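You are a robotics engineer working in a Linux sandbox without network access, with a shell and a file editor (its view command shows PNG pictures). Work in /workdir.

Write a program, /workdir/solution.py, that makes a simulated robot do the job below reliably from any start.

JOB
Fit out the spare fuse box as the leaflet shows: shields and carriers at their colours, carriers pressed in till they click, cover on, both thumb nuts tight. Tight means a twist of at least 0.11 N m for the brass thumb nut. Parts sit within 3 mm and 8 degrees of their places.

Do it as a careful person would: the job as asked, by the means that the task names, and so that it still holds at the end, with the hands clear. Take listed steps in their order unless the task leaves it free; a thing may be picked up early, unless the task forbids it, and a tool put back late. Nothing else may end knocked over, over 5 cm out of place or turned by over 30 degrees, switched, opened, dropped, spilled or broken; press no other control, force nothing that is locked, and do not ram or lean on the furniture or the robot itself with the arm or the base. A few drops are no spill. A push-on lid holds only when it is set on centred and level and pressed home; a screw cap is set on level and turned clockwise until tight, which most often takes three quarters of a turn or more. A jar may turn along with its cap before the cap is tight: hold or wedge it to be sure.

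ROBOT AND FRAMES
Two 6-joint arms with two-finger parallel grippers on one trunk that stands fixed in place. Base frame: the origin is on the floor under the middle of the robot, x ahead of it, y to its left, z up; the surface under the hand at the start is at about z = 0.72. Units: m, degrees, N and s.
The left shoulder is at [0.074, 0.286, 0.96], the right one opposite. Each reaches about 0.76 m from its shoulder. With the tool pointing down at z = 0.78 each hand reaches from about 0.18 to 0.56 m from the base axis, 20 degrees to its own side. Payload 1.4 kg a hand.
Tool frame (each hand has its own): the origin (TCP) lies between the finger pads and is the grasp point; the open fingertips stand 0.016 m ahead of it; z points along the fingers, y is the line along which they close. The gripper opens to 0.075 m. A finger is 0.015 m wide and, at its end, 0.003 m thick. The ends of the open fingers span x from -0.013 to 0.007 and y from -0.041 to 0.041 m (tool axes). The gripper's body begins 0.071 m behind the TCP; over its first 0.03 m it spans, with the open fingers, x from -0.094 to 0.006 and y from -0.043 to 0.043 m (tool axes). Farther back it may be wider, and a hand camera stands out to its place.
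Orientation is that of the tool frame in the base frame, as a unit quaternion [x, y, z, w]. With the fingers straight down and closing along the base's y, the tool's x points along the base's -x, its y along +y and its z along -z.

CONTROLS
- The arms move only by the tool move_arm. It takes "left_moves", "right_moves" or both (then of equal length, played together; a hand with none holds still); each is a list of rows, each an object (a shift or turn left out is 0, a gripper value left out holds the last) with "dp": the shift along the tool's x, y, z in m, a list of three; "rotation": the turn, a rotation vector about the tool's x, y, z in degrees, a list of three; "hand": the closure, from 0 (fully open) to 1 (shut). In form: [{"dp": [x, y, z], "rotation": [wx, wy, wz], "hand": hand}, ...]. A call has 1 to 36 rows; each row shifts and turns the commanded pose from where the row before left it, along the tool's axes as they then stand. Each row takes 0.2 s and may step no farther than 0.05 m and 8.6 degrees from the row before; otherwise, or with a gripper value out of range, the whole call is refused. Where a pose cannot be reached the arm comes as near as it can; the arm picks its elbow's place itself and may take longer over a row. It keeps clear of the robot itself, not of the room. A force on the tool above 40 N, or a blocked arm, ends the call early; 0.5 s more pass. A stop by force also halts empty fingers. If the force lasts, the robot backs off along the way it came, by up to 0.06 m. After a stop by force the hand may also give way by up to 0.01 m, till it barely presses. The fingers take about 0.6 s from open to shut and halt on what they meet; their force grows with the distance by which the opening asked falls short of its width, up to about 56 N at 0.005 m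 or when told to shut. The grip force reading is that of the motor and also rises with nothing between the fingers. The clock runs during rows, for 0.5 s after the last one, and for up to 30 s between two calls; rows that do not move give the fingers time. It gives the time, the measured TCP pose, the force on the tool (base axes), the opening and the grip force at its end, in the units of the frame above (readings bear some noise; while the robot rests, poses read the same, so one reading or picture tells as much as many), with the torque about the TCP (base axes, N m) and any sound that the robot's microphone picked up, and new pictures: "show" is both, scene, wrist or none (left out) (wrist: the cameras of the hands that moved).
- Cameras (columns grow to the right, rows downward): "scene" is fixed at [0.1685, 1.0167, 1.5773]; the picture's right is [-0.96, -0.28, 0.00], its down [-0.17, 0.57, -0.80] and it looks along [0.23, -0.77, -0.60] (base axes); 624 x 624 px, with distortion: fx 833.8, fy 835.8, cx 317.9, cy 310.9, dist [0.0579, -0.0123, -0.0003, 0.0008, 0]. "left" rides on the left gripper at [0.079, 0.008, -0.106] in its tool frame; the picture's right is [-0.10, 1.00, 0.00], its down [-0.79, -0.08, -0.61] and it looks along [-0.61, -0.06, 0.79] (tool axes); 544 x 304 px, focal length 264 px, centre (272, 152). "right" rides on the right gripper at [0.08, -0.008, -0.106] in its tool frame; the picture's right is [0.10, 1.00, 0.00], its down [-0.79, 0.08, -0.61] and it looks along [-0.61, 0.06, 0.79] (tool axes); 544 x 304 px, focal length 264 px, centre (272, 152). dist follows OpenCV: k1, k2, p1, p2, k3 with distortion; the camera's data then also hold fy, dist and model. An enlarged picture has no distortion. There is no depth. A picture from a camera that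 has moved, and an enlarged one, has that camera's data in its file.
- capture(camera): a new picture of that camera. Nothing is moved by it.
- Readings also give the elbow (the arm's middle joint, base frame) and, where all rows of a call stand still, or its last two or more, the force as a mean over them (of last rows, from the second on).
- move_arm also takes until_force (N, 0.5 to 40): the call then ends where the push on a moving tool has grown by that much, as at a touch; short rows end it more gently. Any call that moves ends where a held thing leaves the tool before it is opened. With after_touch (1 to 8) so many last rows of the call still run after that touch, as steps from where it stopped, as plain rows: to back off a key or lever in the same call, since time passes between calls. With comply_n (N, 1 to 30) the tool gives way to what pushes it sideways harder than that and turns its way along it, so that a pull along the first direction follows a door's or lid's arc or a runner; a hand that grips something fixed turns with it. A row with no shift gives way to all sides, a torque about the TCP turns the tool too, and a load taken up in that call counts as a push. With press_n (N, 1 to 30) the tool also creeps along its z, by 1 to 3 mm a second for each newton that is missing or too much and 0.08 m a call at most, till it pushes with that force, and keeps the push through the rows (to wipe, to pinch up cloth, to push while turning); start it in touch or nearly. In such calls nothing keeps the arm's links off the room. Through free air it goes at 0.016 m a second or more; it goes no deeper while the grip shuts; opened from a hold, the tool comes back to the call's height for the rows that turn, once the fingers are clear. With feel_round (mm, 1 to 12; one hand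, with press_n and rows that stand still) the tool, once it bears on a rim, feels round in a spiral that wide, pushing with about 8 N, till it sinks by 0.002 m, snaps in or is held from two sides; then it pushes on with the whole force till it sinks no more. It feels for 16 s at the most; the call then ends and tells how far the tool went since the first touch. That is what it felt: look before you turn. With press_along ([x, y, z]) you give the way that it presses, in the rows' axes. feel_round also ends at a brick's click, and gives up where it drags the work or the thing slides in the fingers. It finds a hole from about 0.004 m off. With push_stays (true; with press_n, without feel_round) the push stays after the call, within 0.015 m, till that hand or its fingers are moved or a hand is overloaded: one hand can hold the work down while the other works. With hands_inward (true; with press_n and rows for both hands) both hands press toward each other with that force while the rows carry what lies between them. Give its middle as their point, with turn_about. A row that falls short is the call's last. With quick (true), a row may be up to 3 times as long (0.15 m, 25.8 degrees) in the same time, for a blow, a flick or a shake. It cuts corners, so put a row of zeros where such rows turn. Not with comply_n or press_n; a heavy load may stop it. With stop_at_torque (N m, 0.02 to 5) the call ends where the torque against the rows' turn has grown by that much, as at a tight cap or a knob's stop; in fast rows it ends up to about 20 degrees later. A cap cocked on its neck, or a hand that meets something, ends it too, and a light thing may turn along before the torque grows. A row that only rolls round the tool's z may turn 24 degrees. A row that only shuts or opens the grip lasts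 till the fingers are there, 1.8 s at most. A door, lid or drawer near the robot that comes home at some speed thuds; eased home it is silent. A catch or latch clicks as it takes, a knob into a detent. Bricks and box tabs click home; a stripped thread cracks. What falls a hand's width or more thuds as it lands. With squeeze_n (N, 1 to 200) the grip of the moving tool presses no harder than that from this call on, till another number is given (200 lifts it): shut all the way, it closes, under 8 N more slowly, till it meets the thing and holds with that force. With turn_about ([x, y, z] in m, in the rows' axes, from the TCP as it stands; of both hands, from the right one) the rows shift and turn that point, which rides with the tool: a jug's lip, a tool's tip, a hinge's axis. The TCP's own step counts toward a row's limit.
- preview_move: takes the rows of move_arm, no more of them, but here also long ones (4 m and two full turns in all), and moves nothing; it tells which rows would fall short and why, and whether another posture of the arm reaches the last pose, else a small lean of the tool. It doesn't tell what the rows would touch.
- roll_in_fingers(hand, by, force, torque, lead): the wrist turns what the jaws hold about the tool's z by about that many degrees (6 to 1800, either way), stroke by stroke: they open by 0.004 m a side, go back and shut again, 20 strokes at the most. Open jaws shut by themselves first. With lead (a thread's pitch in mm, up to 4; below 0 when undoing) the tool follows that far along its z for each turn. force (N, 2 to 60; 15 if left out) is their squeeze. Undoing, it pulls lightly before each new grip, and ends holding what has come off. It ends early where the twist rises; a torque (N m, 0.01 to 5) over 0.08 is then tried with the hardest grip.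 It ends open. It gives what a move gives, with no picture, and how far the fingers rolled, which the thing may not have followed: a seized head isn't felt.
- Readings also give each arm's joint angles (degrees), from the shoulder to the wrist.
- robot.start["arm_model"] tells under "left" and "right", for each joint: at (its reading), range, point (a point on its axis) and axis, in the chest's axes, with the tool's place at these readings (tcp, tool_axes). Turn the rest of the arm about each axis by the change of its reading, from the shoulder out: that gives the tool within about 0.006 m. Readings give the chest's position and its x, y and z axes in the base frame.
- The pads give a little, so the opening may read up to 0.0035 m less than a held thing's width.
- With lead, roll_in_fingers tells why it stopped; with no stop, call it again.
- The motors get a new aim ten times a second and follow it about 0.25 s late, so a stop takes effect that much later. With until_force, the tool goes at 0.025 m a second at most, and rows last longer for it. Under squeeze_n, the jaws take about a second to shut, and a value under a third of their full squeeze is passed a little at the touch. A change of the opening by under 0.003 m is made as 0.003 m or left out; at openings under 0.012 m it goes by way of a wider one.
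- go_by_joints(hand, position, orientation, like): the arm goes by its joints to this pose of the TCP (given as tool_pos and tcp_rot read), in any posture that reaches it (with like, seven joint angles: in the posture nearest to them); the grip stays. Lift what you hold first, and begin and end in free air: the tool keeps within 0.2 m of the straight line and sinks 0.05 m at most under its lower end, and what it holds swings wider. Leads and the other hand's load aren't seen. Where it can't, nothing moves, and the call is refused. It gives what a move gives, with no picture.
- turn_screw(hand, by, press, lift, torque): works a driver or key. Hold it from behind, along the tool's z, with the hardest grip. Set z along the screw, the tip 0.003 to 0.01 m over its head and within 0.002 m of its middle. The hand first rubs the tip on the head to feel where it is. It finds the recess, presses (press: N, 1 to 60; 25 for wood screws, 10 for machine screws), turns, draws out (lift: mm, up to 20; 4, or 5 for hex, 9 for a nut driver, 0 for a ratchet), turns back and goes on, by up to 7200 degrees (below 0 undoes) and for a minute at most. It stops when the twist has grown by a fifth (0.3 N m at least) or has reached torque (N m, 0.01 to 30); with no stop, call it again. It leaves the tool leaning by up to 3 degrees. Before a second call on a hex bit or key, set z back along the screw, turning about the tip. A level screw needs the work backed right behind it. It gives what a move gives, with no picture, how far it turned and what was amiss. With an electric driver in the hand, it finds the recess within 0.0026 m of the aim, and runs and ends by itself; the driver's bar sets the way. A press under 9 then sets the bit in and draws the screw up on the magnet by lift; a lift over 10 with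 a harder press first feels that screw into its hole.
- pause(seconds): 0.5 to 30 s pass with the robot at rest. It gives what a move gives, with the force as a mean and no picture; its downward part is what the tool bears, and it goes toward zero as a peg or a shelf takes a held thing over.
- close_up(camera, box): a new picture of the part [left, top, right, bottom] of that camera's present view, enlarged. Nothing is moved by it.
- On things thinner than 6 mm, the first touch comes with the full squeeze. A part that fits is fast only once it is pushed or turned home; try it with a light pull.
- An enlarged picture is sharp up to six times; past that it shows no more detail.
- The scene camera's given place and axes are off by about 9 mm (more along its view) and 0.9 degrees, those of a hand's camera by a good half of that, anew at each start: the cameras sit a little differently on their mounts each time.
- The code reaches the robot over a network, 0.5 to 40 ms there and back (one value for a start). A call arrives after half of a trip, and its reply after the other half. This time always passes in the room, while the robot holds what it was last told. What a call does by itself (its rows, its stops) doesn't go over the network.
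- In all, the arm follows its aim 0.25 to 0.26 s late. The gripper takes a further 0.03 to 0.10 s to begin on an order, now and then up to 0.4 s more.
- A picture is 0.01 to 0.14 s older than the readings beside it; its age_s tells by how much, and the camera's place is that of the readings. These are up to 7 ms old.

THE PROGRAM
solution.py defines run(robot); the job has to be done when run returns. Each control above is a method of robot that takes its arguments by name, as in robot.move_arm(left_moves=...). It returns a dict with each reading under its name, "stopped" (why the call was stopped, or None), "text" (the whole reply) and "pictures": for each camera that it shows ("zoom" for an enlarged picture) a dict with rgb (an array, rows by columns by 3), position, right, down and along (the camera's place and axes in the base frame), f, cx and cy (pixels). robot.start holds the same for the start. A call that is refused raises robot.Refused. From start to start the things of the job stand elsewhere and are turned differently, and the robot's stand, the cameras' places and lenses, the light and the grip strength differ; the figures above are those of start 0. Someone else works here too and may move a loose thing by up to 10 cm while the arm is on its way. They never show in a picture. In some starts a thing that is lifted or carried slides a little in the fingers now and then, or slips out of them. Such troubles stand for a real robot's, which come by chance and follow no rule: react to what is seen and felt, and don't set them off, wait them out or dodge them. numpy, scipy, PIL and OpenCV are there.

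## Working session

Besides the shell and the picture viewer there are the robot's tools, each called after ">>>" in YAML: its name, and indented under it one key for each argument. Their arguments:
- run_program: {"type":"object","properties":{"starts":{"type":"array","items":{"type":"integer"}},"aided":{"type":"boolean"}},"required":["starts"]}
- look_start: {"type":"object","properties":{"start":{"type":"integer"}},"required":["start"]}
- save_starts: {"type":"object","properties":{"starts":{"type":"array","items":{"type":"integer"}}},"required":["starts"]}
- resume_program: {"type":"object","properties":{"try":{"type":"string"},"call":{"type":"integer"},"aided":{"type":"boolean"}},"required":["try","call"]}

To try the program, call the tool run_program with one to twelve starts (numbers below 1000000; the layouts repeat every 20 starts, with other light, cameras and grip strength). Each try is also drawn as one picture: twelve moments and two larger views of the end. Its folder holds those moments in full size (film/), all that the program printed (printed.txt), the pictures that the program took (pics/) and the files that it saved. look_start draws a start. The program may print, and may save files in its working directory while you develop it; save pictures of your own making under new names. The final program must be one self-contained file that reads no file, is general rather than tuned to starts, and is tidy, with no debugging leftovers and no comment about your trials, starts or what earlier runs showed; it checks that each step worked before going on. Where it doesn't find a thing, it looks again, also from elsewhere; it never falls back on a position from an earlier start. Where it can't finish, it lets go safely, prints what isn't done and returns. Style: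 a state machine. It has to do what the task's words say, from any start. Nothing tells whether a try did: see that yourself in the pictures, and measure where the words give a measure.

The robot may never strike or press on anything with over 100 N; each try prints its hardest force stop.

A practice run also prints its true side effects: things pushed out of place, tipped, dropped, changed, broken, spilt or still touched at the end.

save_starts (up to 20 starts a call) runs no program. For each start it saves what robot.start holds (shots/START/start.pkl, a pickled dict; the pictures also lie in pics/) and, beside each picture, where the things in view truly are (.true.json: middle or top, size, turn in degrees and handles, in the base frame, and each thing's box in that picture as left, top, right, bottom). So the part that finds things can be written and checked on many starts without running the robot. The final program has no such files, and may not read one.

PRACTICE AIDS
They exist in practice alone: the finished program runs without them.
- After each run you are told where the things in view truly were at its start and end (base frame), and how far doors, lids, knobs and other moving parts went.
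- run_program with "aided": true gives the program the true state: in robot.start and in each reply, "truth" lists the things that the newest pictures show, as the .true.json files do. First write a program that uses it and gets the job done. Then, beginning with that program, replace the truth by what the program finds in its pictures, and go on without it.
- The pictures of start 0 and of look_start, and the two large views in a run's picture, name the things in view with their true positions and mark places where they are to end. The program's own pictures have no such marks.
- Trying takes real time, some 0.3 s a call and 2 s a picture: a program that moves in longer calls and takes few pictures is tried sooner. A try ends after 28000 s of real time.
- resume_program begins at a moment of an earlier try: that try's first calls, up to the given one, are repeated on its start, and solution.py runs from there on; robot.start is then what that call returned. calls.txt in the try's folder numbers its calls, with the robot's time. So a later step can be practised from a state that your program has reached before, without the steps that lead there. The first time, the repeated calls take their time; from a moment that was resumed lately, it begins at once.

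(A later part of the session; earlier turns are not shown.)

View /workdir/v/scenes12.png

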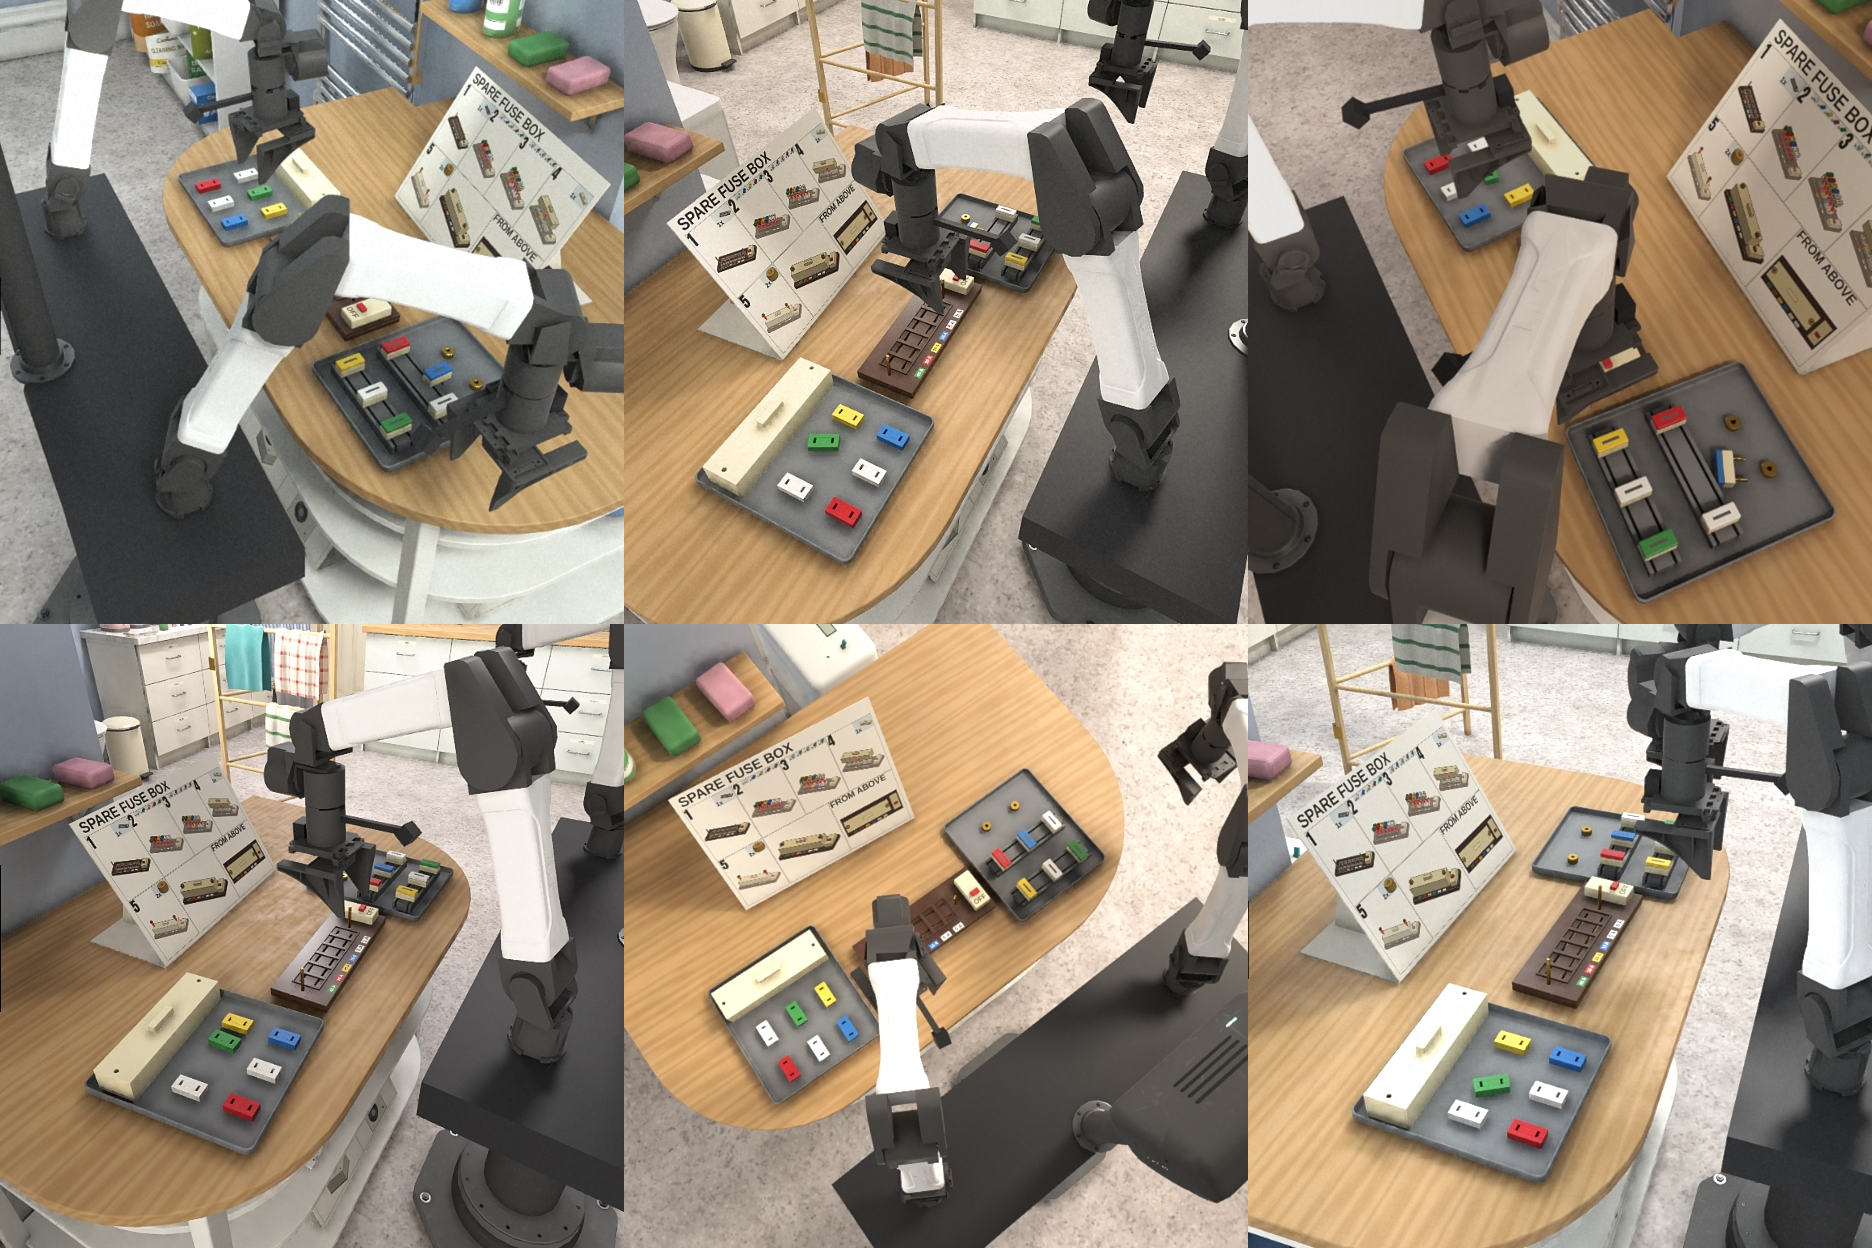

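```bash
cd /workdir; python3 -c "
import json,pickle
for i in [4,6,10,12,13,14]:
    for t in json.load(open(f'shots/{i}/pics/000_scene.true.json'))['things']:
        if 'blue fuse carrier' in t['name']: print(i,t)
"
cat > solution.py <<'E'
import numpy as np, pickle
from PIL import Image
def run(robot):
    print([m for m in dir(robot) if not m.startswith('_')])
    r=robot.close_up(camera='scene', box=[110,65,340,245])
    print(r['text']); print({k:v for k,v in r['pictures']['zoom'].items() if k!='rgb'}, r['pictures']['zoom']['rgb'].shape)
    for b in ([110,95,225,185],[210,65,335,165],[130,150,250,245],[240,130,340,220],[360,180,480,330],[70,270,220,430],[220,250,360,350]):
        r=robot.close_up(camera='scene', box=b)
        print(r['time'], r['pictures']['zoom']['rgb'].shape)
    r=robot.close_up(camera='left', box=[100,50,400,250])
    print({k:v for k,v in r['pictures']['zoom'].items() if k!='rgb'}, r['pictures']['zoom']['rgb'].shape)
    r=robot.close_up(camera='left', box=[0,0,544,304])
    print({k:v for k,v in r['pictures']['zoom'].items() if k!='rgb'}, r['pictures']['zoom']['rgb'].shape)
    print(r.keys())
    print(r.get('truth'))
E
```

```text
4 {'name': 'blue fuse carrier', 'centre': [0.48, -0.339, 0.734], 'size': [0.02, 0.044, 0.04], 'yaw': 47.0, 'tilt': 90, 'foot_top_z': [0.724, 0.744], 'box': [419, 409, 455, 444]}
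6 {'name': 'blue fuse carrier', 'centre': [0.532, -0.303, 0.734], 'size': [0.02, 0.044, 0.04], 'yaw': 4.0, 'tilt': 90, 'foot_top_z': [0.724, 0.744], 'box': [340, 201, 365, 224]}
10 {'name': 'blue fuse carrier', 'centre': [0.533, -0.313, 0.734], 'size': [0.02, 0.044, 0.04], 'yaw': -171.0, 'tilt': 90, 'foot_top_z': [0.724, 0.744], 'box': [430, 464, 474, 506]}
12 {'name': 'blue fuse carrier', 'centre': [0.513, -0.186, 0.745], 'size': [0.02, 0.044, 0.04], 'yaw': -83.0, 'tilt': 3, 'foot_top_z': [0.724, 0.766], 'box': [422, 361, 453, 387]}
13 {'name': 'blue fuse carrier', 'centre': [0.528, -0.184, 0.734], 'size': [0.02, 0.044, 0.04], 'yaw': 179.0, 'tilt': 90, 'foot_top_z': [0.724, 0.744], 'box': [343, 221, 361, 240]}
14 {'name': 'blue fuse carrier', 'centre': [0.474, -0.148, 0.734], 'size': [0.02, 0.044, 0.04], 'yaw': -37.0, 'tilt': 90, 'foot_top_z': [0.724, 0.744], 'box': [465, 450, 501, 487]}
```

>>> run_program:
  starts: [1]
  aided: true

```text
start 1: the program crashed; ended at 0 s after 2 calls; force stops 0; side effects: none; picture: runs/002_start1/film.png
truly, at the start (base frame, m): six-way fuse base middle [0.477, 0.122, 0.755], turned -90.0 degrees; green fuse shield middle [0.499, 0.416, 0.73], turned -99.0 degrees; red fuse shield middle [0.396, 0.5, 0.73], turned -90.0 degrees; yellow fuse shield middle [0.482, 0.36, 0.73], turned -90.0 degrees; blue fuse shield middle [0.396, 0.36, 0.73], turned -90.0 degrees; white fuse shield middle [0.482, 0.5, 0.73], turned -90.0 degrees; white fuse shield middle [0.396, 0.43, 0.73], turned -90.0 degrees; fuse cover middle [0.576, 0.43, 0.75], turned -90.0 degrees; green fuse carrier middle [0.396, -0.255, 0.745], turned -90.0 degrees; red fuse carrier middle [0.482, -0.115, 0.745], turned -90.0 degrees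; yellow fuse carrier middle [0.396, -0.115, 0.745], turned -90.0 degrees; blue fuse carrier middle [0.482, -0.185, 0.745], turned -90.0 degrees; white fuse carrier middle [0.396, -0.185, 0.745], turned -90.0 degrees; white fuse carrier middle [0.482, -0.255, 0.745], turned -90.0 degrees; brass thumb nut middle [0.571, -0.169, 0.73], turned -26.0 degrees; brass thumb nut middle [0.568, -0.225, 0.73], turned -90.0 degrees
truly, at the end (base frame, m): six-way fuse base middle [0.477, 0.122, 0.755], turned -90.0 degrees; green fuse shield middle [0.499, 0.416, 0.73], turned -99.0 degrees; red fuse shield middle [0.396, 0.5, 0.73], turned -90.0 degrees; yellow fuse shield middle [0.482, 0.36, 0.73], turned -90.0 degrees; blue fuse shield middle [0.396, 0.36, 0.73], turned -90.0 degrees; white fuse shield middle [0.482, 0.5, 0.73], turned -90.0 degrees; white fuse shield middle [0.396, 0.43, 0.73], turned -90.0 degrees; fuse cover middle [0.576, 0.43, 0.75], turned -90.0 degrees; green fuse carrier middle [0.396, -0.255, 0.745], turned -90.0 degrees; red fuse carrier middle [0.482, -0.115, 0.745], turned -90.0 degrees; yellow fuse carrier middle [0.396, -0.115, 0.745], turned -90.0 degrees; blue fuse carrier middle [0.482, -0.185, 0.745], turned -90.0 degrees; white fuse carrier middle [0.396, -0.185, 0.745], turned -90.0 degrees; white fuse carrier middle [0.482, -0.255, 0.745], turned -90.0 degrees; brass thumb nut middle [0.571, -0.169, 0.73], turned -26.0 degrees; brass thumb nut middle [0.568, -0.225, 0.73], turned -90.0 degrees
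['Refused', 'start']
2.73 times; it has an f, cx and cy of its own
{'position': array([0.1099, 0.1492, 2.1857]), 'right': array([-0.3562, -0.9344,  0.    ]), 'down': array([-0.9065,  0.3455, -0.2425]), 'along': array([ 0.2266, -0.0864, -0.9701]), 'f': 1757.9, 'cx': 563.7, 'cy': 732.6, 'age_s': 0.05} (624, 624, 3)
Traceback (most recent call last):
  File "solution.py", line 9, in run
    print(r['time'], r['pictures']['zoom']['rgb'].shape)
          ~^^^^^^^^
KeyError: 'time'
```

```bash
cd /workdir; cat > solution.py <<'E'
import numpy as np, pickle
from PIL import Image
def run(robot):
    for b in ([110,95,225,210],[190,70,305,185],[230,65,345,180],[140,145,255,260],[230,120,345,235],[360,200,480,320],[80,270,220,410],[250,240,360,350]):
        r=robot.close_up(camera='scene', box=b)
        print(r['text'], r['pictures']['zoom']['rgb'].shape)
    r=robot.close_up(camera='left', box=[100,50,400,250])
    print({k:v for k,v in r['pictures']['zoom'].items() if k!='rgb'}, r['pictures']['zoom']['rgb'].shape)
    r=robot.close_up(camera='left', box=[0,0,544,304])
    print({k:v for k,v in r['pictures']['zoom'].items() if k!='rgb'}, r['pictures']['zoom']['rgb'].shape)
    print(r.keys())
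    print(r.get('truth'))
    r=robot.capture(camera='left'); print(r.keys(), r['text'])
E
```

```text
(no output)
```

>>> run_program:
  starts: [1]
  aided: true

```text
start 1: the program ran to its end; ended at 1 s after 11 calls; force stops 0; side effects: none; picture: runs/003_start1/film.png
truly, at the start (base frame, m): six-way fuse base middle [0.477, 0.122, 0.755], turned -90.0 degrees; green fuse shield middle [0.499, 0.416, 0.73], turned -99.0 degrees; red fuse shield middle [0.396, 0.5, 0.73], turned -90.0 degrees; yellow fuse shield middle [0.482, 0.36, 0.73], turned -90.0 degrees; blue fuse shield middle [0.396, 0.36, 0.73], turned -90.0 degrees; white fuse shield middle [0.482, 0.5, 0.73], turned -90.0 degrees; white fuse shield middle [0.396, 0.43, 0.73], turned -90.0 degrees; fuse cover middle [0.576, 0.43, 0.75], turned -90.0 degrees; green fuse carrier middle [0.396, -0.255, 0.745], turned -90.0 degrees; red fuse carrier middle [0.482, -0.115, 0.745], turned -90.0 degrees; yellow fuse carrier middle [0.396, -0.115, 0.745], turned -90.0 degrees; blue fuse carrier middle [0.482, -0.185, 0.745], turned -90.0 degrees; white fuse carrier middle [0.396, -0.185, 0.745], turned -90.0 degrees; white fuse carrier middle [0.482, -0.255, 0.745], turned -90.0 degrees; brass thumb nut middle [0.571, -0.169, 0.73], turned -26.0 degrees; brass thumb nut middle [0.568, -0.225, 0.73], turned -90.0 degrees
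truly, at the end (base frame, m): six-way fuse base middle [0.477, 0.122, 0.755], turned -90.0 degrees; green fuse shield middle [0.499, 0.416, 0.73], turned -99.0 degrees; red fuse shield middle [0.396, 0.5, 0.73], turned -90.0 degrees; yellow fuse shield middle [0.482, 0.36, 0.73], turned -90.0 degrees; blue fuse shield middle [0.396, 0.36, 0.73], turned -90.0 degrees; white fuse shield middle [0.482, 0.5, 0.73], turned -90.0 degrees; white fuse shield middle [0.396, 0.43, 0.73], turned -90.0 degrees; fuse cover middle [0.576, 0.43, 0.75], turned -90.0 degrees; green fuse carrier middle [0.396, -0.255, 0.745], turned -90.0 degrees; red fuse carrier middle [0.482, -0.115, 0.745], turned -90.0 degrees; yellow fuse carrier middle [0.396, -0.115, 0.745], turned -90.0 degrees; blue fuse carrier middle [0.482, -0.185, 0.745], turned -90.0 degrees; white fuse carrier middle [0.396, -0.185, 0.745], turned -90.0 degrees; white fuse carrier middle [0.482, -0.255, 0.745], turned -90.0 degrees; brass thumb nut middle [0.571, -0.169, 0.73], turned -26.0 degrees; brass thumb nut middle [0.568, -0.225, 0.73], turned -90.0 degrees
 '1.00 times; it has an f, cx and cy of its own', 'truth', 'pictures'])
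[{'name': 'six-way fuse base', 'centre': [0.477, 0.122, 0.755], 'size': [0.3, 0.11, 0.07], 'yaw': -90.0, 'tilt': 0, 'foot_top_z': [0.72, 0.79]}, {'name': 'green fuse shield', 'centre': [0.499, 0.416, 0.73], 'size': [0.024, 0.048, 0.012], 'yaw': -99.0, 'tilt': 0, 'foot_top_z': [0.724, 0.736]}, {'name': 'red fuse shield', 'centre': [0.396, 0.5, 0.73], 'size': [0.024, 0.048, 0.012], 'yaw': -90.0, 'tilt': 0, 'foot_top_z': [0.724, 0.736]}, {'name': 'yellow fuse shield', 'centre': [0.482, 0.36, 0.73], 'size': [0.024, 0.048, 0.012], 'yaw': -90.0, 'tilt': 0, 'foot_top_z': [0.724, 0.736]}, {'name': 'blue fuse shield', 'centre': [0.396, 0.36, 0.73], 'size': [0.024, 0.048, 0.012], 'yaw': -90.0, 'tilt': 0, 'foot_top_z': [0.724, 0.736]}, {'name': 'white fuse shield', 'centre': [0.482, 0.5, 0.73], 'size': [0.024, 0.048, 0.012], 'yaw': -90.0, 'tilt': 0, 'foot_top_z': [0.724, 0.736]}, {'name': 'white fuse shield', 'centre': [0.396, 0.43, 0.73], 'size': [0.024, 0.048, 0.012], 'yaw': -90.0, 'tilt': 0, 'foot_top_z': [0.724, 0.736]}, {'name': 'fuse cover', 'centre': [0.576, 0.43, 0.75], 'size': [0.234, 0.064, 0.053], 'yaw': -90.0, 'tilt': 0, 'foot_top_z': [0.724, 0.777]}, {'name': 'green fuse carrier', 'centre': [0.396, -0.255, 0.745], 'size': [0.02, 0.044, 0.04], 'yaw': -90.0, 'tilt': 0, 'foot_top_z': [0.725, 0.765]}, {'name': 'red fuse carrier', 'centre': [0.482, -0.115, 0.745], 'size': [0.02, 0.044, 0.04], 'yaw': -90.0, 'tilt': 0, 'foot_top_z': [0.725, 0.765]}, {'name': 'yellow fuse carrier', 'centre': [0.396, -0.115, 0.745], 'size': [0.02, 0.044, 0.04], 'yaw': -90.0, 'tilt': 0, 'foot_top_z': [0.725, 0.765]}, {'name': 'blue fuse carrier', 'centre': [0.482, -0.185, 0.745], 'size': [0.02, 0.044, 0.04], 'yaw': -90.0, 'tilt': 0, 'foot_top_z': [0.725, 0.765]}, {'name': 'white fuse carrier', 'centre':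 [0.396, -0.185, 0.745], 'size': [0.02, 0.044, 0.04], 'yaw': -90.0, 'tilt': 0, 'foot_top_z': [0.725, 0.765]}, {'name': 'white fuse carrier', 'centre': [0.482, -0.255, 0.745], 'size': [0.02, 0.044, 0.04], 'yaw': -90.0, 'tilt': 0, 'foot_top_z': [0.725, 0.765]}, {'name': 'brass thumb nut', 'centre': [0.571, -0.169, 0.73], 'size': [0.02, 0.02, 0.012], 'yaw': -26.0, 'tilt': 0, 'foot_top_z': [0.724, 0.736]}, {'name': 'brass thumb nut', 'centre': [0.568, -0.225, 0.73], 'size': [0.02, 0.02, 0.012], 'yaw': -90.0, 'tilt': 0, 'foot_top_z': [0.724, 0.736]}]
dict_keys(['stopped', 'text', 'taken', 'truth', 'pictures']) taken
```

```bash
cd /workdir; ls -R runs/003_start1; cat runs/003_start1/printed.txt | cut -c1-400; cat runs/003_start1/calls.txt; python3 -c "
import glob, numpy as np
from PIL import Image
fs=sorted(glob.glob('runs/003_start1/pics/*zoom*.png'))
print(fs)
ims=[np.array(Image.open(f))[...,:3] for f in fs[:8]]
Image.fromarray(np.vstack([np.hstack(ims[:3]),np.hstack(ims[3:6])])).save('v/a.png')
Image.fromarray(np.hstack(ims[6:8])).save('v/b.png')
"
```

```text
runs/003_start1:
calls.txt
film
film.png
pics
printed.txt
solution.py

runs/003_start1/film:
00_0s.png
01_0s.png
02_0s.png
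03_0s.png
04_0s.png
05_0s.png
06_1s.png
07_1s.png
08_1s.png
09_1s.png
10_1s.png
11_1s.png

runs/003_start1/pics:
000_left.json
000_left.png
000_right.json
000_right.png
000_scene.json
000_scene.png
001_zoom.json
001_zoom.png
002_zoom.json
002_zoom.png
003_zoom.json
003_zoom.png
004_zoom.json
004_zoom.png
005_zoom.json
005_zoom.png
006_zoom.json
006_zoom.png
007_zoom.json
007_zoom.png
008_zoom.json
008_zoom.png
009_zoom.json
009_zoom.png
010_zoom.json
010_zoom.png
011_left.json
011_left.png
5.46 times; it has an f, cx and cy of its own (624, 624, 3)
5.45 times; it has an f, cx and cy of its own (624, 624, 3)
5.45 times; it has an f, cx and cy of its own (624, 624, 3)
5.45 times; it has an f, cx and cy of its own (624, 624, 3)
5.43 times; it has an f, cx and cy of its own (624, 624, 3)
5.22 times; it has an f, cx and cy of its own (624, 624, 3)
4.48 times; it has an f, cx and cy of its own (624, 624, 3)
5.67 times; it has an f, cx and cy of its own (624, 624, 3)
{'position': array([0.2927, 0.2013, 1.0509]), 'right': array([0.1015, 0.9948, 0.0089]), 'down': array([ 0.7921, -0.0861,  0.6042]), 'along': array([ 0.6019, -0.0543, -0.7967]), 'f': 401.7, 'cx': 305.4, 'cy': 155.0, 'age_s': 0.025} (304, 544, 3)
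{'position': array([0.2927, 0.2013, 1.0509]), 'right': array([0.1015, 0.9948, 0.0089]), 'down': array([ 0.7921, -0.0861,  0.6042]), 'along': array([ 0.6019, -0.0543, -0.7967]), 'f': 264.3, 'cx': 272.0, 'cy': 152.0, 'age_s': 0.042} (304, 544, 3)
dict_keys(['stopped', 'text', '1.00 times; it has an f, cx and cy of its own', 'truth', 'pictures'])
[{'name': 'six-way fuse base', 'centre': [0.477, 0.122, 0.755], 'size': [0.3, 0.11, 0.07], 'yaw': -90.0, 'tilt': 0, 'foot_top_z': [0.72, 0.79]}, {'name': 'green fuse shield', 'centre': [0.499, 0.416, 0.73], 'size': [0.024, 0.048, 0.012], 'yaw': -99.0, 'tilt': 0, 'foot_top_z': [0.724, 0.736]}, {'name': 'red fuse shield', 'centre': [0.396, 0.5, 0.73], 'size': [0.024, 0.048, 0.012], 'yaw': -90.0, 'ti
dict_keys(['stopped', 'text', 'taken', 'truth', 'pictures']) taken
1 0.0 s close_up
2 0.1 s close_up
3 0.1 s close_up
4 0.2 s close_up
5 0.2 s close_up
6 0.3 s close_up
7 0.3 s close_up
8 0.4 s close_up
9 0.4 s close_up
10 0.5 s close_up
11 0.5 s capture
['runs/003_start1/pics/001_zoom.png', 'runs/003_start1/pics/002_zoom.png', 'runs/003_start1/pics/003_zoom.png', 'runs/003_start1/pics/004_zoom.png', 'runs/003_start1/pics/005_zoom.png', 'runs/003_start1/pics/006_zoom.png', 'runs/003_start1/pics/007_zoom.png', 'runs/003_start1/pics/008_zoom.png', 'runs/003_start1/pics/009_zoom.png', 'runs/003_start1/pics/010_zoom.png']
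```

View /workdir/v/a.png

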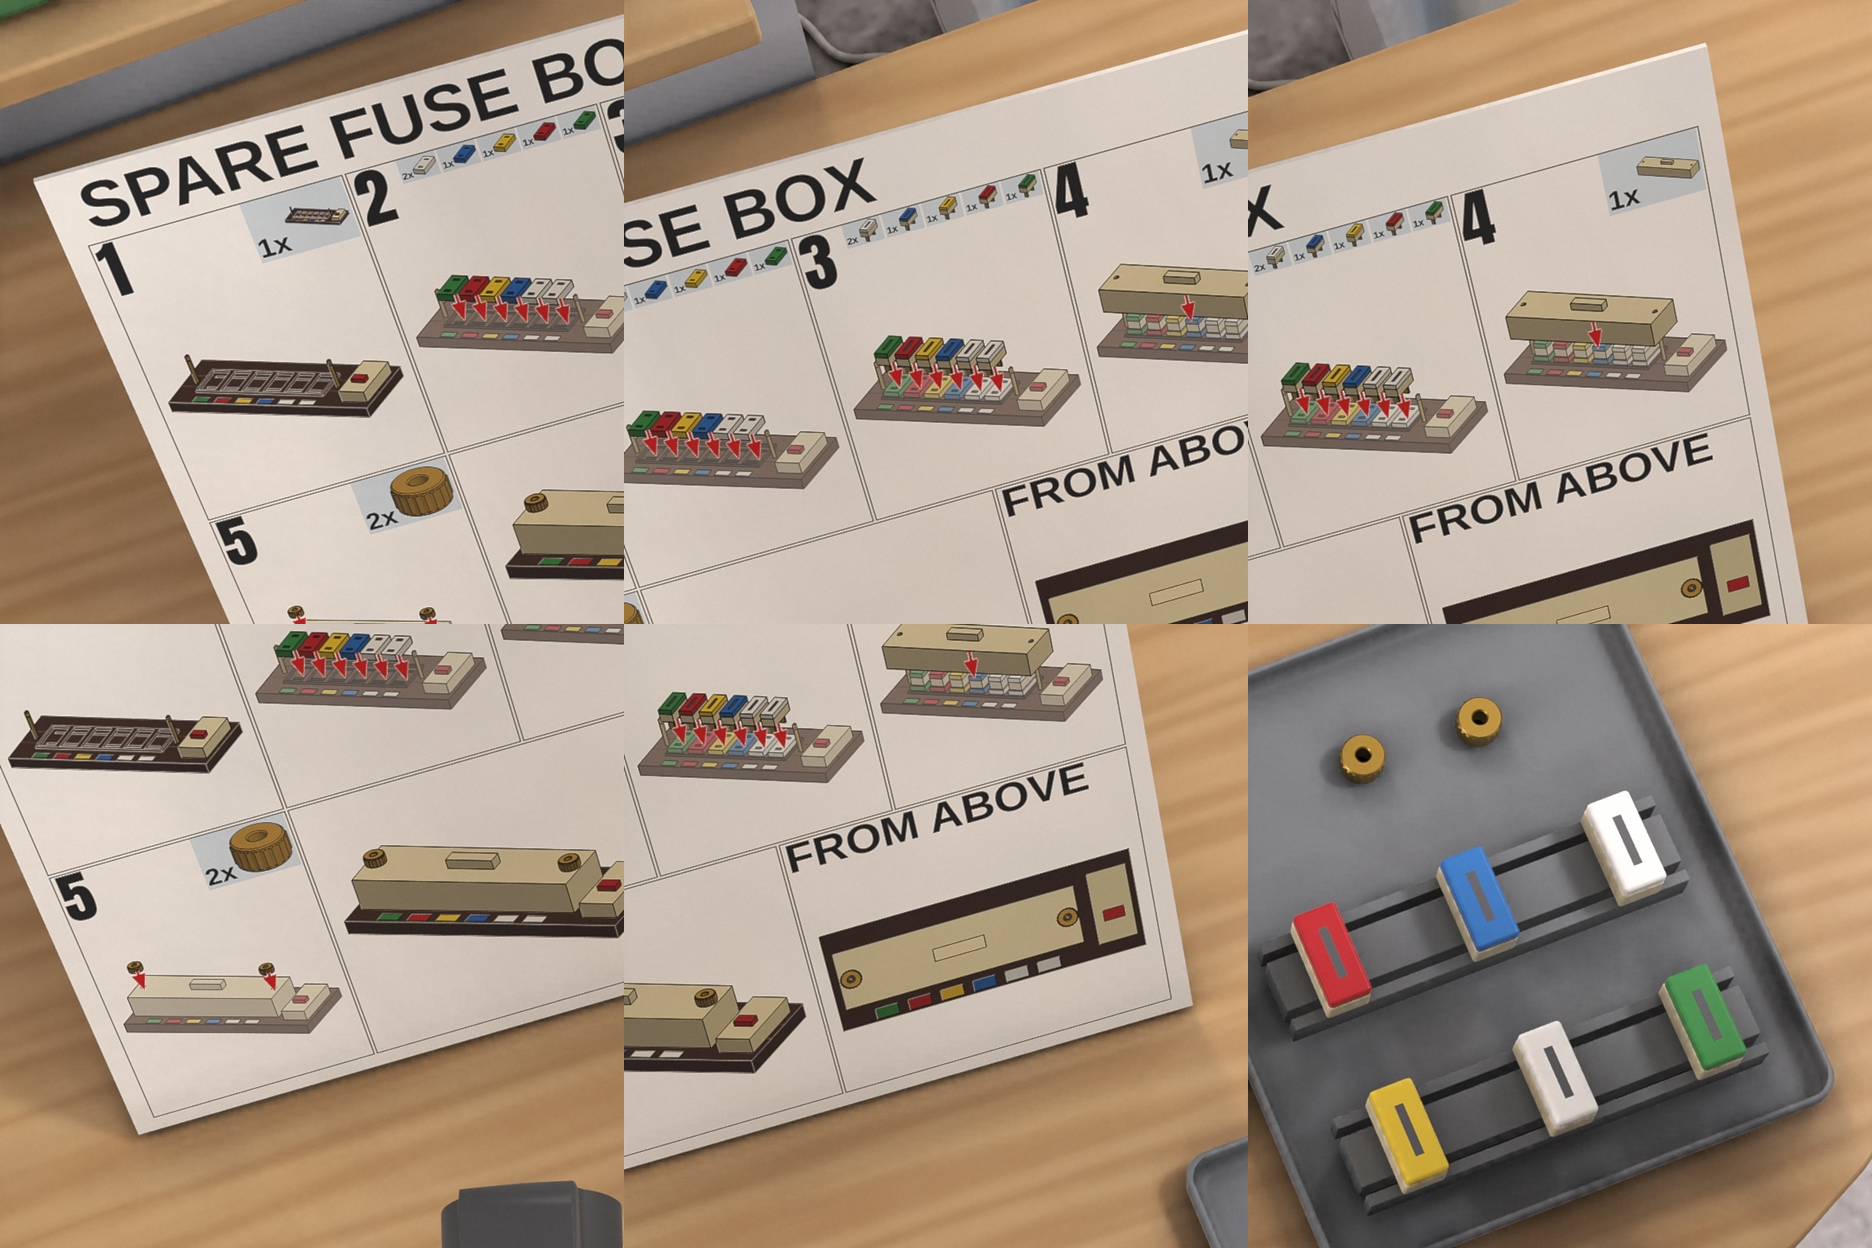

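View /workdir/runs/003_start1/film.png

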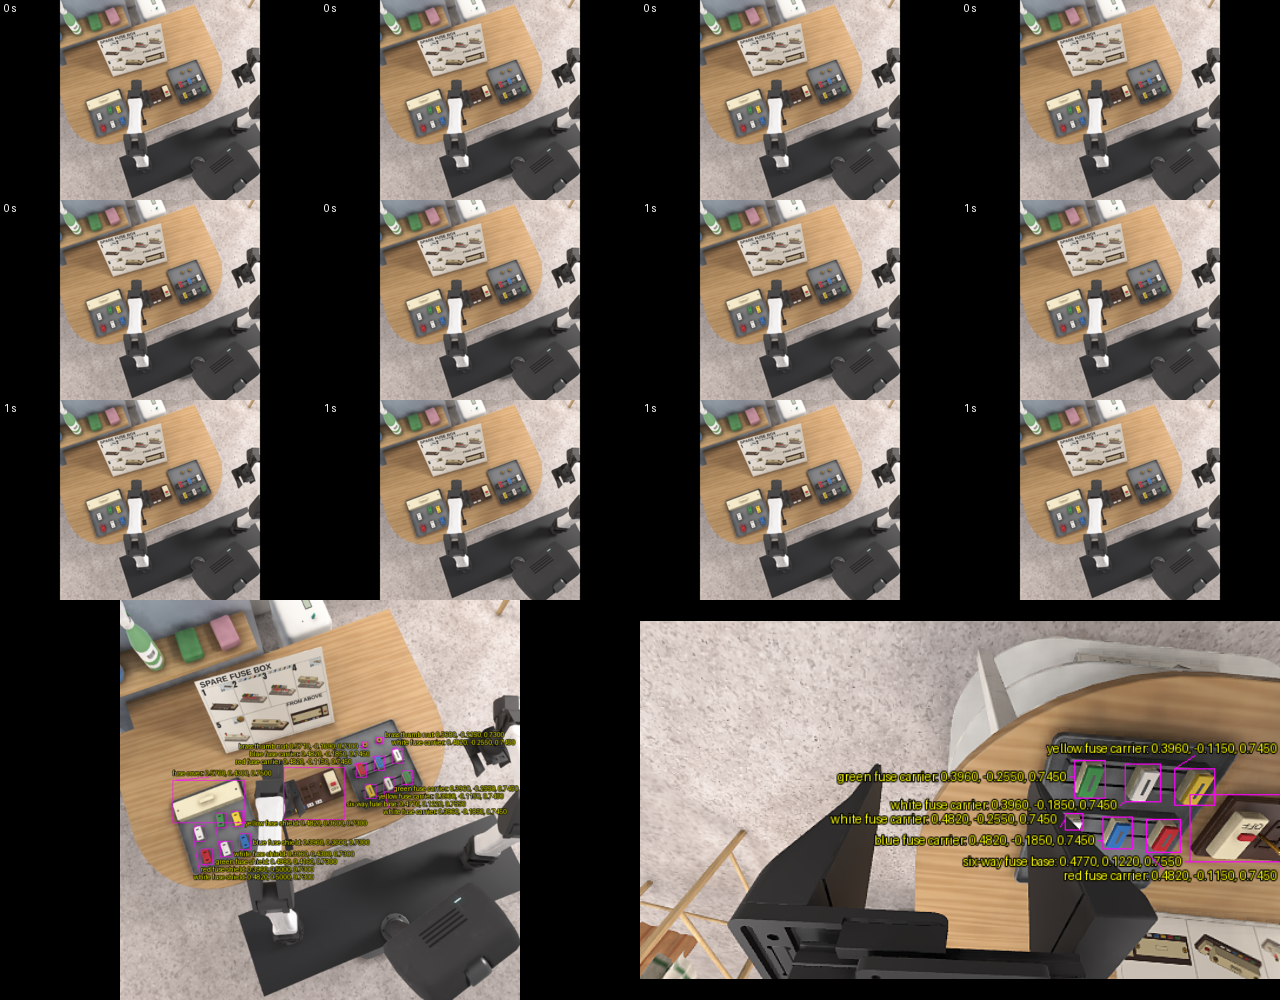

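```bash
cd /workdir; cat > lib0.py <<'E'
import numpy as np, pickle, os
from scipy.spatial.transform import Rotation as Rot
DOWN=np.diag([-1.,1,-1])
def Rz(d): return Rot.from_euler('z',d,degrees=True).as_matrix()
def Ry(d): return Rot.from_euler('y',d,degrees=True).as_matrix()
def Rx(d): return Rot.from_euler('x',d,degrees=True).as_matrix()
def rv(R): return Rot.from_matrix(R).as_rotvec(degrees=True)
LOG=[]
class Arm:
    def __init__(s,robot,side):
        s.robot=robot; s.side=side; s.read(robot.start); s.cp=s.p.copy(); s.cR=s.R.copy()
    def read(s,r):
        s.r=r; s.p=np.array(r[s.side+'_tool_pos']); s.R=Rot.from_quat(r[s.side+'_tcp_rot']).as_matrix()
        s.q=r[s.side+'_joint angles']; s.F=np.array(r[s.side+'_wrist_force']); s.gap=r[s.side+'_finger_gap']
    def rows(s,p,R,step=.04,astep=8):
        w=rv(s.cR.T@R); d=p-s.cp
        n=max(1,int(np.ceil(max(np.linalg.norm(d)/step,np.linalg.norm(w)/astep))))
        dR=Rot.from_rotvec(w/n,degrees=True).as_matrix(); out=[]
        for i in range(n):
            out.append(dict(dp=(s.cR.T@d/n).tolist(),rotation=(w/n).tolist())); s.cR=s.cR@dR
        s.cp=np.array(p,float); return out
    def go(s,p,R=None,hand=None,step=.04,quiet=False,**kw):
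        rows=s.rows(np.array(p,float),s.cR if R is None else R,step)
        if hand is not None: rows[0]['hand']=hand
        return s.send(rows,quiet,**kw)
    def send(s,rows,quiet=False,**kw):
        for i in range(0,len(rows),36):
            r=s.robot.move_arm(**{s.side+'_moves':rows[i:i+36]},**kw)
        s.read(r)
        if not quiet: s.report()
        return r
    def report(s):
        r=s.r
        print(s.side,'t',r['time'],'cmd',s.cp.round(4),'err',((s.p-s.cp)*1000).round(1),'rot',rv(s.R@s.cR.T).round(2),'F',s.F,'q',s.q,'gap',s.gap,r[s.side+'_grasp_force'],r['stopped'])
    def pic(s,tag,box=None):
        r=s.robot.capture(camera=s.side) if box is None else s.robot.close_up(camera=s.side,box=box)
        pic=r['pictures'][s.side if box is None else 'zoom']
        LOG.append(dict(tag=tag,side=s.side,pic=pic,p=s.p,R=s.R,q=s.q,gap=s.gap,truth=r.get('truth'),box=box))
        return pic
def dump():
    pickle.dump(LOG,open('log.pkl','wb'))
E
cat > solution.py <<'E'
import sys,os
print(os.getcwd(), os.listdir('.'))
sys.path.insert(0,'/workdir')
from lib0 import *
def run(robot):
    L=Arm(robot,'left'); R=Arm(robot,'right')
    r=L.go(L.cp); print(r['text']); L.go(L.cp); L.go(L.cp)
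    L.go([.43,.122,.9],DOWN); L.go(L.cp); L.pic('a')
    L.go([.477,.122,.83],DOWN); L.pic('b')
    for b in ([130,20,270,100],[200,20,340,100],[270,20,410,100],[200,80,340,160]): L.pic('z',b)
    L.go([.477,.122,.85],Rz(-90)@DOWN); L.pic('c')
    L.go([.477,.122,.81],Rz(-90)@DOWN); L.pic('d')
    for b in ([180,0,360,100],[180,70,360,170],[180,140,360,240]): L.pic('z',b)
    L.go([.477,.16,.85]); 
    L.go([.44,.43,.85],DOWN); L.pic('e')
    L.go([.396,.43,.78],Rz(-90)@DOWN); L.pic('f'); L.pic('z',[180,60,360,160])
    L.go([.396,.43,.85]);
    R.go([.48,-.185,.9],DOWN); R.pic('g')
    R.go([.396,-.185,.81],Rz(90)@DOWN); R.pic('h'); R.pic('z',[180,60,360,160])
    r=robot.capture(camera='scene')
    dump()
E
```

```text
(no output)
```

>>> run_program:
  starts: [1]
  aided: true

```text
start 1: the program ran to its end; ended at 23 s after 32 calls; force stops 0; side effects: none; picture: runs/004_start1/film.png
truly, at the start (base frame, m): six-way fuse base middle [0.477, 0.122, 0.755], turned -90.0 degrees; green fuse shield middle [0.499, 0.416, 0.73], turned -99.0 degrees; red fuse shield middle [0.396, 0.5, 0.73], turned -90.0 degrees; yellow fuse shield middle [0.482, 0.36, 0.73], turned -90.0 degrees; blue fuse shield middle [0.396, 0.36, 0.73], turned -90.0 degrees; white fuse shield middle [0.482, 0.5, 0.73], turned -90.0 degrees; white fuse shield middle [0.396, 0.43, 0.73], turned -90.0 degrees; fuse cover middle [0.576, 0.43, 0.75], turned -90.0 degrees; green fuse carrier middle [0.396, -0.255, 0.745], turned -90.0 degrees; red fuse carrier middle [0.482, -0.115, 0.745], turned -90.0 degrees; yellow fuse carrier middle [0.396, -0.115, 0.745], turned -90.0 degrees; blue fuse carrier middle [0.482, -0.185, 0.745], turned -90.0 degrees; white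 fuse carrier middle [0.396, -0.185, 0.745], turned -90.0 degrees; white fuse carrier middle [0.482, -0.255, 0.745], turned -90.0 degrees; brass thumb nut middle [0.571, -0.169, 0.73], turned -26.0 degrees; brass thumb nut middle [0.568, -0.225, 0.73], turned -90.0 degrees
truly, at the end (base frame, m): six-way fuse base middle [0.477, 0.122, 0.755], turned -90.0 degrees; green fuse shield middle [0.499, 0.416, 0.73], turned -99.0 degrees; red fuse shield middle [0.396, 0.5, 0.73], turned -90.0 degrees; yellow fuse shield middle [0.482, 0.36, 0.73], turned -90.0 degrees; blue fuse shield middle [0.396, 0.36, 0.73], turned -90.0 degrees; white fuse shield middle [0.482, 0.5, 0.73], turned -90.0 degrees; white fuse shield middle [0.396, 0.43, 0.73], turned -90.0 degrees; fuse cover middle [0.576, 0.43, 0.75], turned -90.0 degrees; green fuse carrier middle [0.396, -0.255, 0.745], turned -90.0 degrees; red fuse carrier middle [0.482, -0.115, 0.745], turned -90.0 degrees; yellow fuse carrier middle [0.396, -0.115, 0.745], turned -90.0 degrees; blue fuse carrier middle [0.482, -0.185, 0.745], turned -90.0 degrees; white fuse carrier middle [0.396, -0.185, 0.745], turned -90.0 degrees; white fuse carrier middle [0.482, -0.255, 0.745], turned -90.0 degrees; brass thumb nut middle [0.571, -0.169, 0.73], turned -26.0 degrees; brass thumb nut middle [0.568, -0.225, 0.73], turned -90.0 degrees

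right_mean force: [-0.4, -0.12, 0.2]
right_moment: [0.02, 0.03, 0.01]
right_finger_gap: 0.0751
right_grasp_force: 0.2
right_joint angles: [-26.1, 6.7, 0.0, 99.1, 75.1, 90.6, -25.5]
right_elbow: [0.1061, -0.3223, 1.2219]
left joints allow a turn about the tool's z of: [140.0, -100.0]
chest position: [0.0001, -0.0, 0.9597]
chest axes: [[1.0, 0.0, 0.0], [0.0, 1.0, 0.0], [0.0, 0.0, 1.0]]
left t 1.5 cmd [0.3714 0.1942 0.9431] err [0. 0. 0.] rot [0. 0. 0.] F [-0.4  0.1 -0.1] q [16.8, 22.8, 0.0, 85.6, 72.3, 90.5, 16.5] gap 0.0751 0.0 None
left t 2.3 cmd [0.3714 0.1942 0.9431] err [0. 0. 0.] rot [0. 0. 0.] F [-0.8  0.5 -0.2] q [16.8, 22.8, 0.0, 85.6, 72.3, 90.5, 16.5] gap 0.0751 0.2 None
left t 3.5 cmd [0.43  0.122 0.9  ] err [-2.   6.8  1.2] rot [ 0.46  0.34 -0.57] F [-4.4  2.2 -1.6] q [22.7, 41.9, 0.0, 65.4, 73.2, 90.3, 22.2] gap 0.0751 0.1 None
left t 4.2 cmd [0.43  0.122 0.9  ] err [-1.7  6.5  1.4] rot [ 0.34  0.23 -0.34] F [-3.4  1.6 -0.4] q [22.7, 41.9, 0.0, 65.3, 73.2, 90.3, 22.4] gap 0.0751 0.0 None
left t 5.5 cmd [0.477 0.122 0.83 ] err [-7.8  2.3  4.3] rot [0.69 0.8  0.46] F [-5.   2.  -1.1] q [21.3, 56.4, 0.0, 54.7, 69.9, 90.4, 21.8] gap 0.0751 0.1 None
left t 8.6 cmd [0.477 0.122 0.85 ] err [-2.9  5.2 -8.7] rot [1.13 1.46 3.24] F [ 4.2 -1.1 -1.1] q [27.6, 52.2, 0.0, 61.0, 68.7, 90.3, -59.2] gap 0.0751 0.1 None
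left t 9.4 cmd [0.477 0.122 0.81 ] err [-1.   4.9 12. ] rot [0.65 0.32 1.13] F [ 0.2 -0.3  0.4] q [27.6, 51.9, 0.0, 65.9, 62.8, 90.3, -61.2] gap 0.0751 0.0 None
left t 10.5 cmd [0.477 0.16  0.85 ] err [ 5.6 -2.2 -6.8] rot [ 0.08 -0.57  1.13] F [ 4.5 -1.   1.2] q [23.9, 47.4, 0.0, 69.1, 63.0, 90.3, -64.9] gap 0.0751 0.1 None
left t 13.5 cmd [0.44 0.43 0.85] err [ 0.5 -1.1  3.3] rot [ 0.57 -0.69 -2.06] F [-3.9 -0.2 -0.7] q [-16.6, 41.6, 0.0, 76.7, 60.9, 90.3, -18.7] gap 0.0751 0.1 None
left t 16.7 cmd [0.396 0.43  0.78 ] err [-5.  -0.2 -4.6] rot [-0.    1.46  1.3 ] F [ 2.1 -0.8 -0.6] q [-14.4, 32.2, 0.0, 113.2, 36.1, 90.3, -103.1] gap 0.0751 0.1 None
left t 17.7 cmd [0.396 0.43  0.85 ] err [ 5.   2.6 -5.7] rot [ 0.57 -1.22  0.49] F [-0.2 -0.5  1. ] q [-14.4, 23.3, 0.0, 108.4, 47.0, 90.3, -103.9] gap 0.0751 0.1 None
right t 20.1 cmd [ 0.48  -0.185  0.9  ] err [ 3.9 -2.9  1.4] rot [ 0.69 -2.06  1.03] F [-2.8 -0.7 -1.7] q [13.5, 49.3, 0.0, 51.9, 76.6, 89.8, 12.5] gap 0.0751 0.0 None
right t 23.1 cmd [ 0.396 -0.185  0.81 ] err [-7.  -3.1 -5.9] rot [-0.73  2.19 -3.  ] F [ 2.7  0.3 -0.8] q [25.0, 33.1, 0.0, 103.6, 45.6, 89.6, -62.0] gap 0.0751 0.1 None
```

```bash
cd /workdir; head -30 runs/004_start1/printed.txt; ls runs/004_start1 runs/004_start1/pics; cat > mont.py <<'E'
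import sys, glob, numpy as np
from PIL import Image
def mont(ims,cols,out,scale=1):
    h=max(i.shape[0] for i in ims); w=max(i.shape[1] for i in ims)
    rows=(len(ims)+cols-1)//cols
    M=np.zeros((rows*h,cols*w,3),np.uint8)
    for k,i in enumerate(ims): M[k//cols*h:k//cols*h+i.shape[0],k%cols*w:k%cols*w+i.shape[1]]=i[...,:3]
    im=Image.fromarray(M)
    if scale!=1: im=im.resize((int(im.width*scale),int(im.height*scale)),Image.BICUBIC)
    im.save(out)
if __name__=='__main__':
    mont([np.array(Image.open(f).convert('RGB')) for f in sys.argv[3:]],int(sys.argv[2]),sys.argv[1])
E
python3 mont.py v/a.png 3 $(ls runs/004_start1/pics/*.png | grep -v 000_ | grep -v scene)
```

```text
/workdir/runs/004_start1 ['.link', 'solution.py', 'printed.txt', 'pics']
left t 0.8 cmd [0.3714 0.1942 0.9431] err [0. 0. 0.] rot [0. 0. 0.] F [ 0.  -0.4 -1.2] q [16.8, 22.8, 0.0, 85.6, 72.3, 90.5, 16.5] gap 0.0751 0.0 None
time: 0.8
left_tool_pos: [0.3714, 0.1942, 0.9431]
left_tcp_rot: [0.003, 1.0, 0.006, -0.004]
left_wrist_force: [0.0, -0.4, -1.2]
left_mean force: [-0.21, -0.04, -0.08]
left_moment: [0.05, -0.04, 0.02]
left_finger_gap: 0.0751
left_grasp_force: 0.0
left_joint angles: [16.8, 22.8, 0.0, 85.6, 72.3, 90.5, 16.5]
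left_elbow: [0.1771, 0.264, 1.2031]
right_tool_pos: [0.2839, -0.4326, 0.9737]
right_tcp_rot: [0.005, 1.0, -0.001, -0.01]
right_wrist_force: [1.0, 0.0, 0.2]
right_mean force: [-0.4, -0.12, 0.2]
right_moment: [0.02, 0.03, 0.01]
right_finger_gap: 0.0751
right_grasp_force: 0.2
right_joint angles: [-26.1, 6.7, 0.0, 99.1, 75.1, 90.6, -25.5]
right_elbow: [0.1061, -0.3223, 1.2219]
left joints allow a turn about the tool's z of: [140.0, -100.0]
chest position: [0.0001, -0.0, 0.9597]
chest axes: [[1.0, 0.0, 0.0], [0.0, 1.0, 0.0], [0.0, 0.0, 1.0]]
left t 1.5 cmd [0.3714 0.1942 0.9431] err [0. 0. 0.] rot [0. 0. 0.] F [-0.4  0.1 -0.1] q [16.8, 22.8, 0.0, 85.6, 72.3, 90.5, 16.5] gap 0.0751 0.0 None
left t 2.3 cmd [0.3714 0.1942 0.9431] err [0. 0. 0.] rot [0. 0. 0.] F [-0.8  0.5 -0.2] q [16.8, 22.8, 0.0, 85.6, 72.3, 90.5, 16.5] gap 0.0751 0.2 None
left t 3.5 cmd [0.43  0.122 0.9  ] err [-2.   6.8  1.2] rot [ 0.46  0.34 -0.57] F [-4.4  2.2 -1.6] q [22.7, 41.9, 0.0, 65.4, 73.2, 90.3, 22.2] gap 0.0751 0.1 None
left t 4.2 cmd [0.43  0.122 0.9  ] err [-1.7  6.5  1.4] rot [ 0.34  0.23 -0.34] F [-3.4  1.6 -0.4] q [22.7, 41.9, 0.0, 65.3, 73.2, 90.3, 22.4] gap 0.0751 0.0 None
left t 5.5 cmd [0.477 0.122 0.83 ] err [-7.8  2.3  4.3] rot [0.69 0.8  0.46] F [-5.   2.  -1.1] q [21.3, 56.4, 0.0, 54.7, 69.9, 90.4, 21.8] gap 0.0751 0.1 None
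left t 8.6 cmd [0.477 0.122 0.85 ] err [-2.9  5.2 -8.7] rot [1.13 1.46 3.24] F [ 4.2 -1.1 -1.1] q [27.6, 52.2, 0.0, 61.0, 68.7, 90.3, -59.2] gap 0.0751 0.1 None
runs/004_start1:
calls.txt
film
film.png
log.pkl
pics
printed.txt
solution.py

runs/004_start1/pics:
000_left.json
000_left.png
000_right.json
000_right.png
000_scene.json
000_scene.png
006_left.json
006_left.png
009_left.json
009_left.png
010_zoom.json
010_zoom.png
011_zoom.json
011_zoom.png
012_zoom.json
012_zoom.png
013_zoom.json
013_zoom.png
015_left.json
015_left.png
017_left.json
017_left.png
018_zoom.json
018_zoom.png
019_zoom.json
019_zoom.png
020_zoom.json
020_zoom.png
024_left.json
024_left.png
027_left.json
027_left.png
028_zoom.json
028_zoom.png
031_right.json
031_right.png
034_right.json
034_right.png
035_zoom.json
035_zoom.png
036_scene.json
036_scene.png
```

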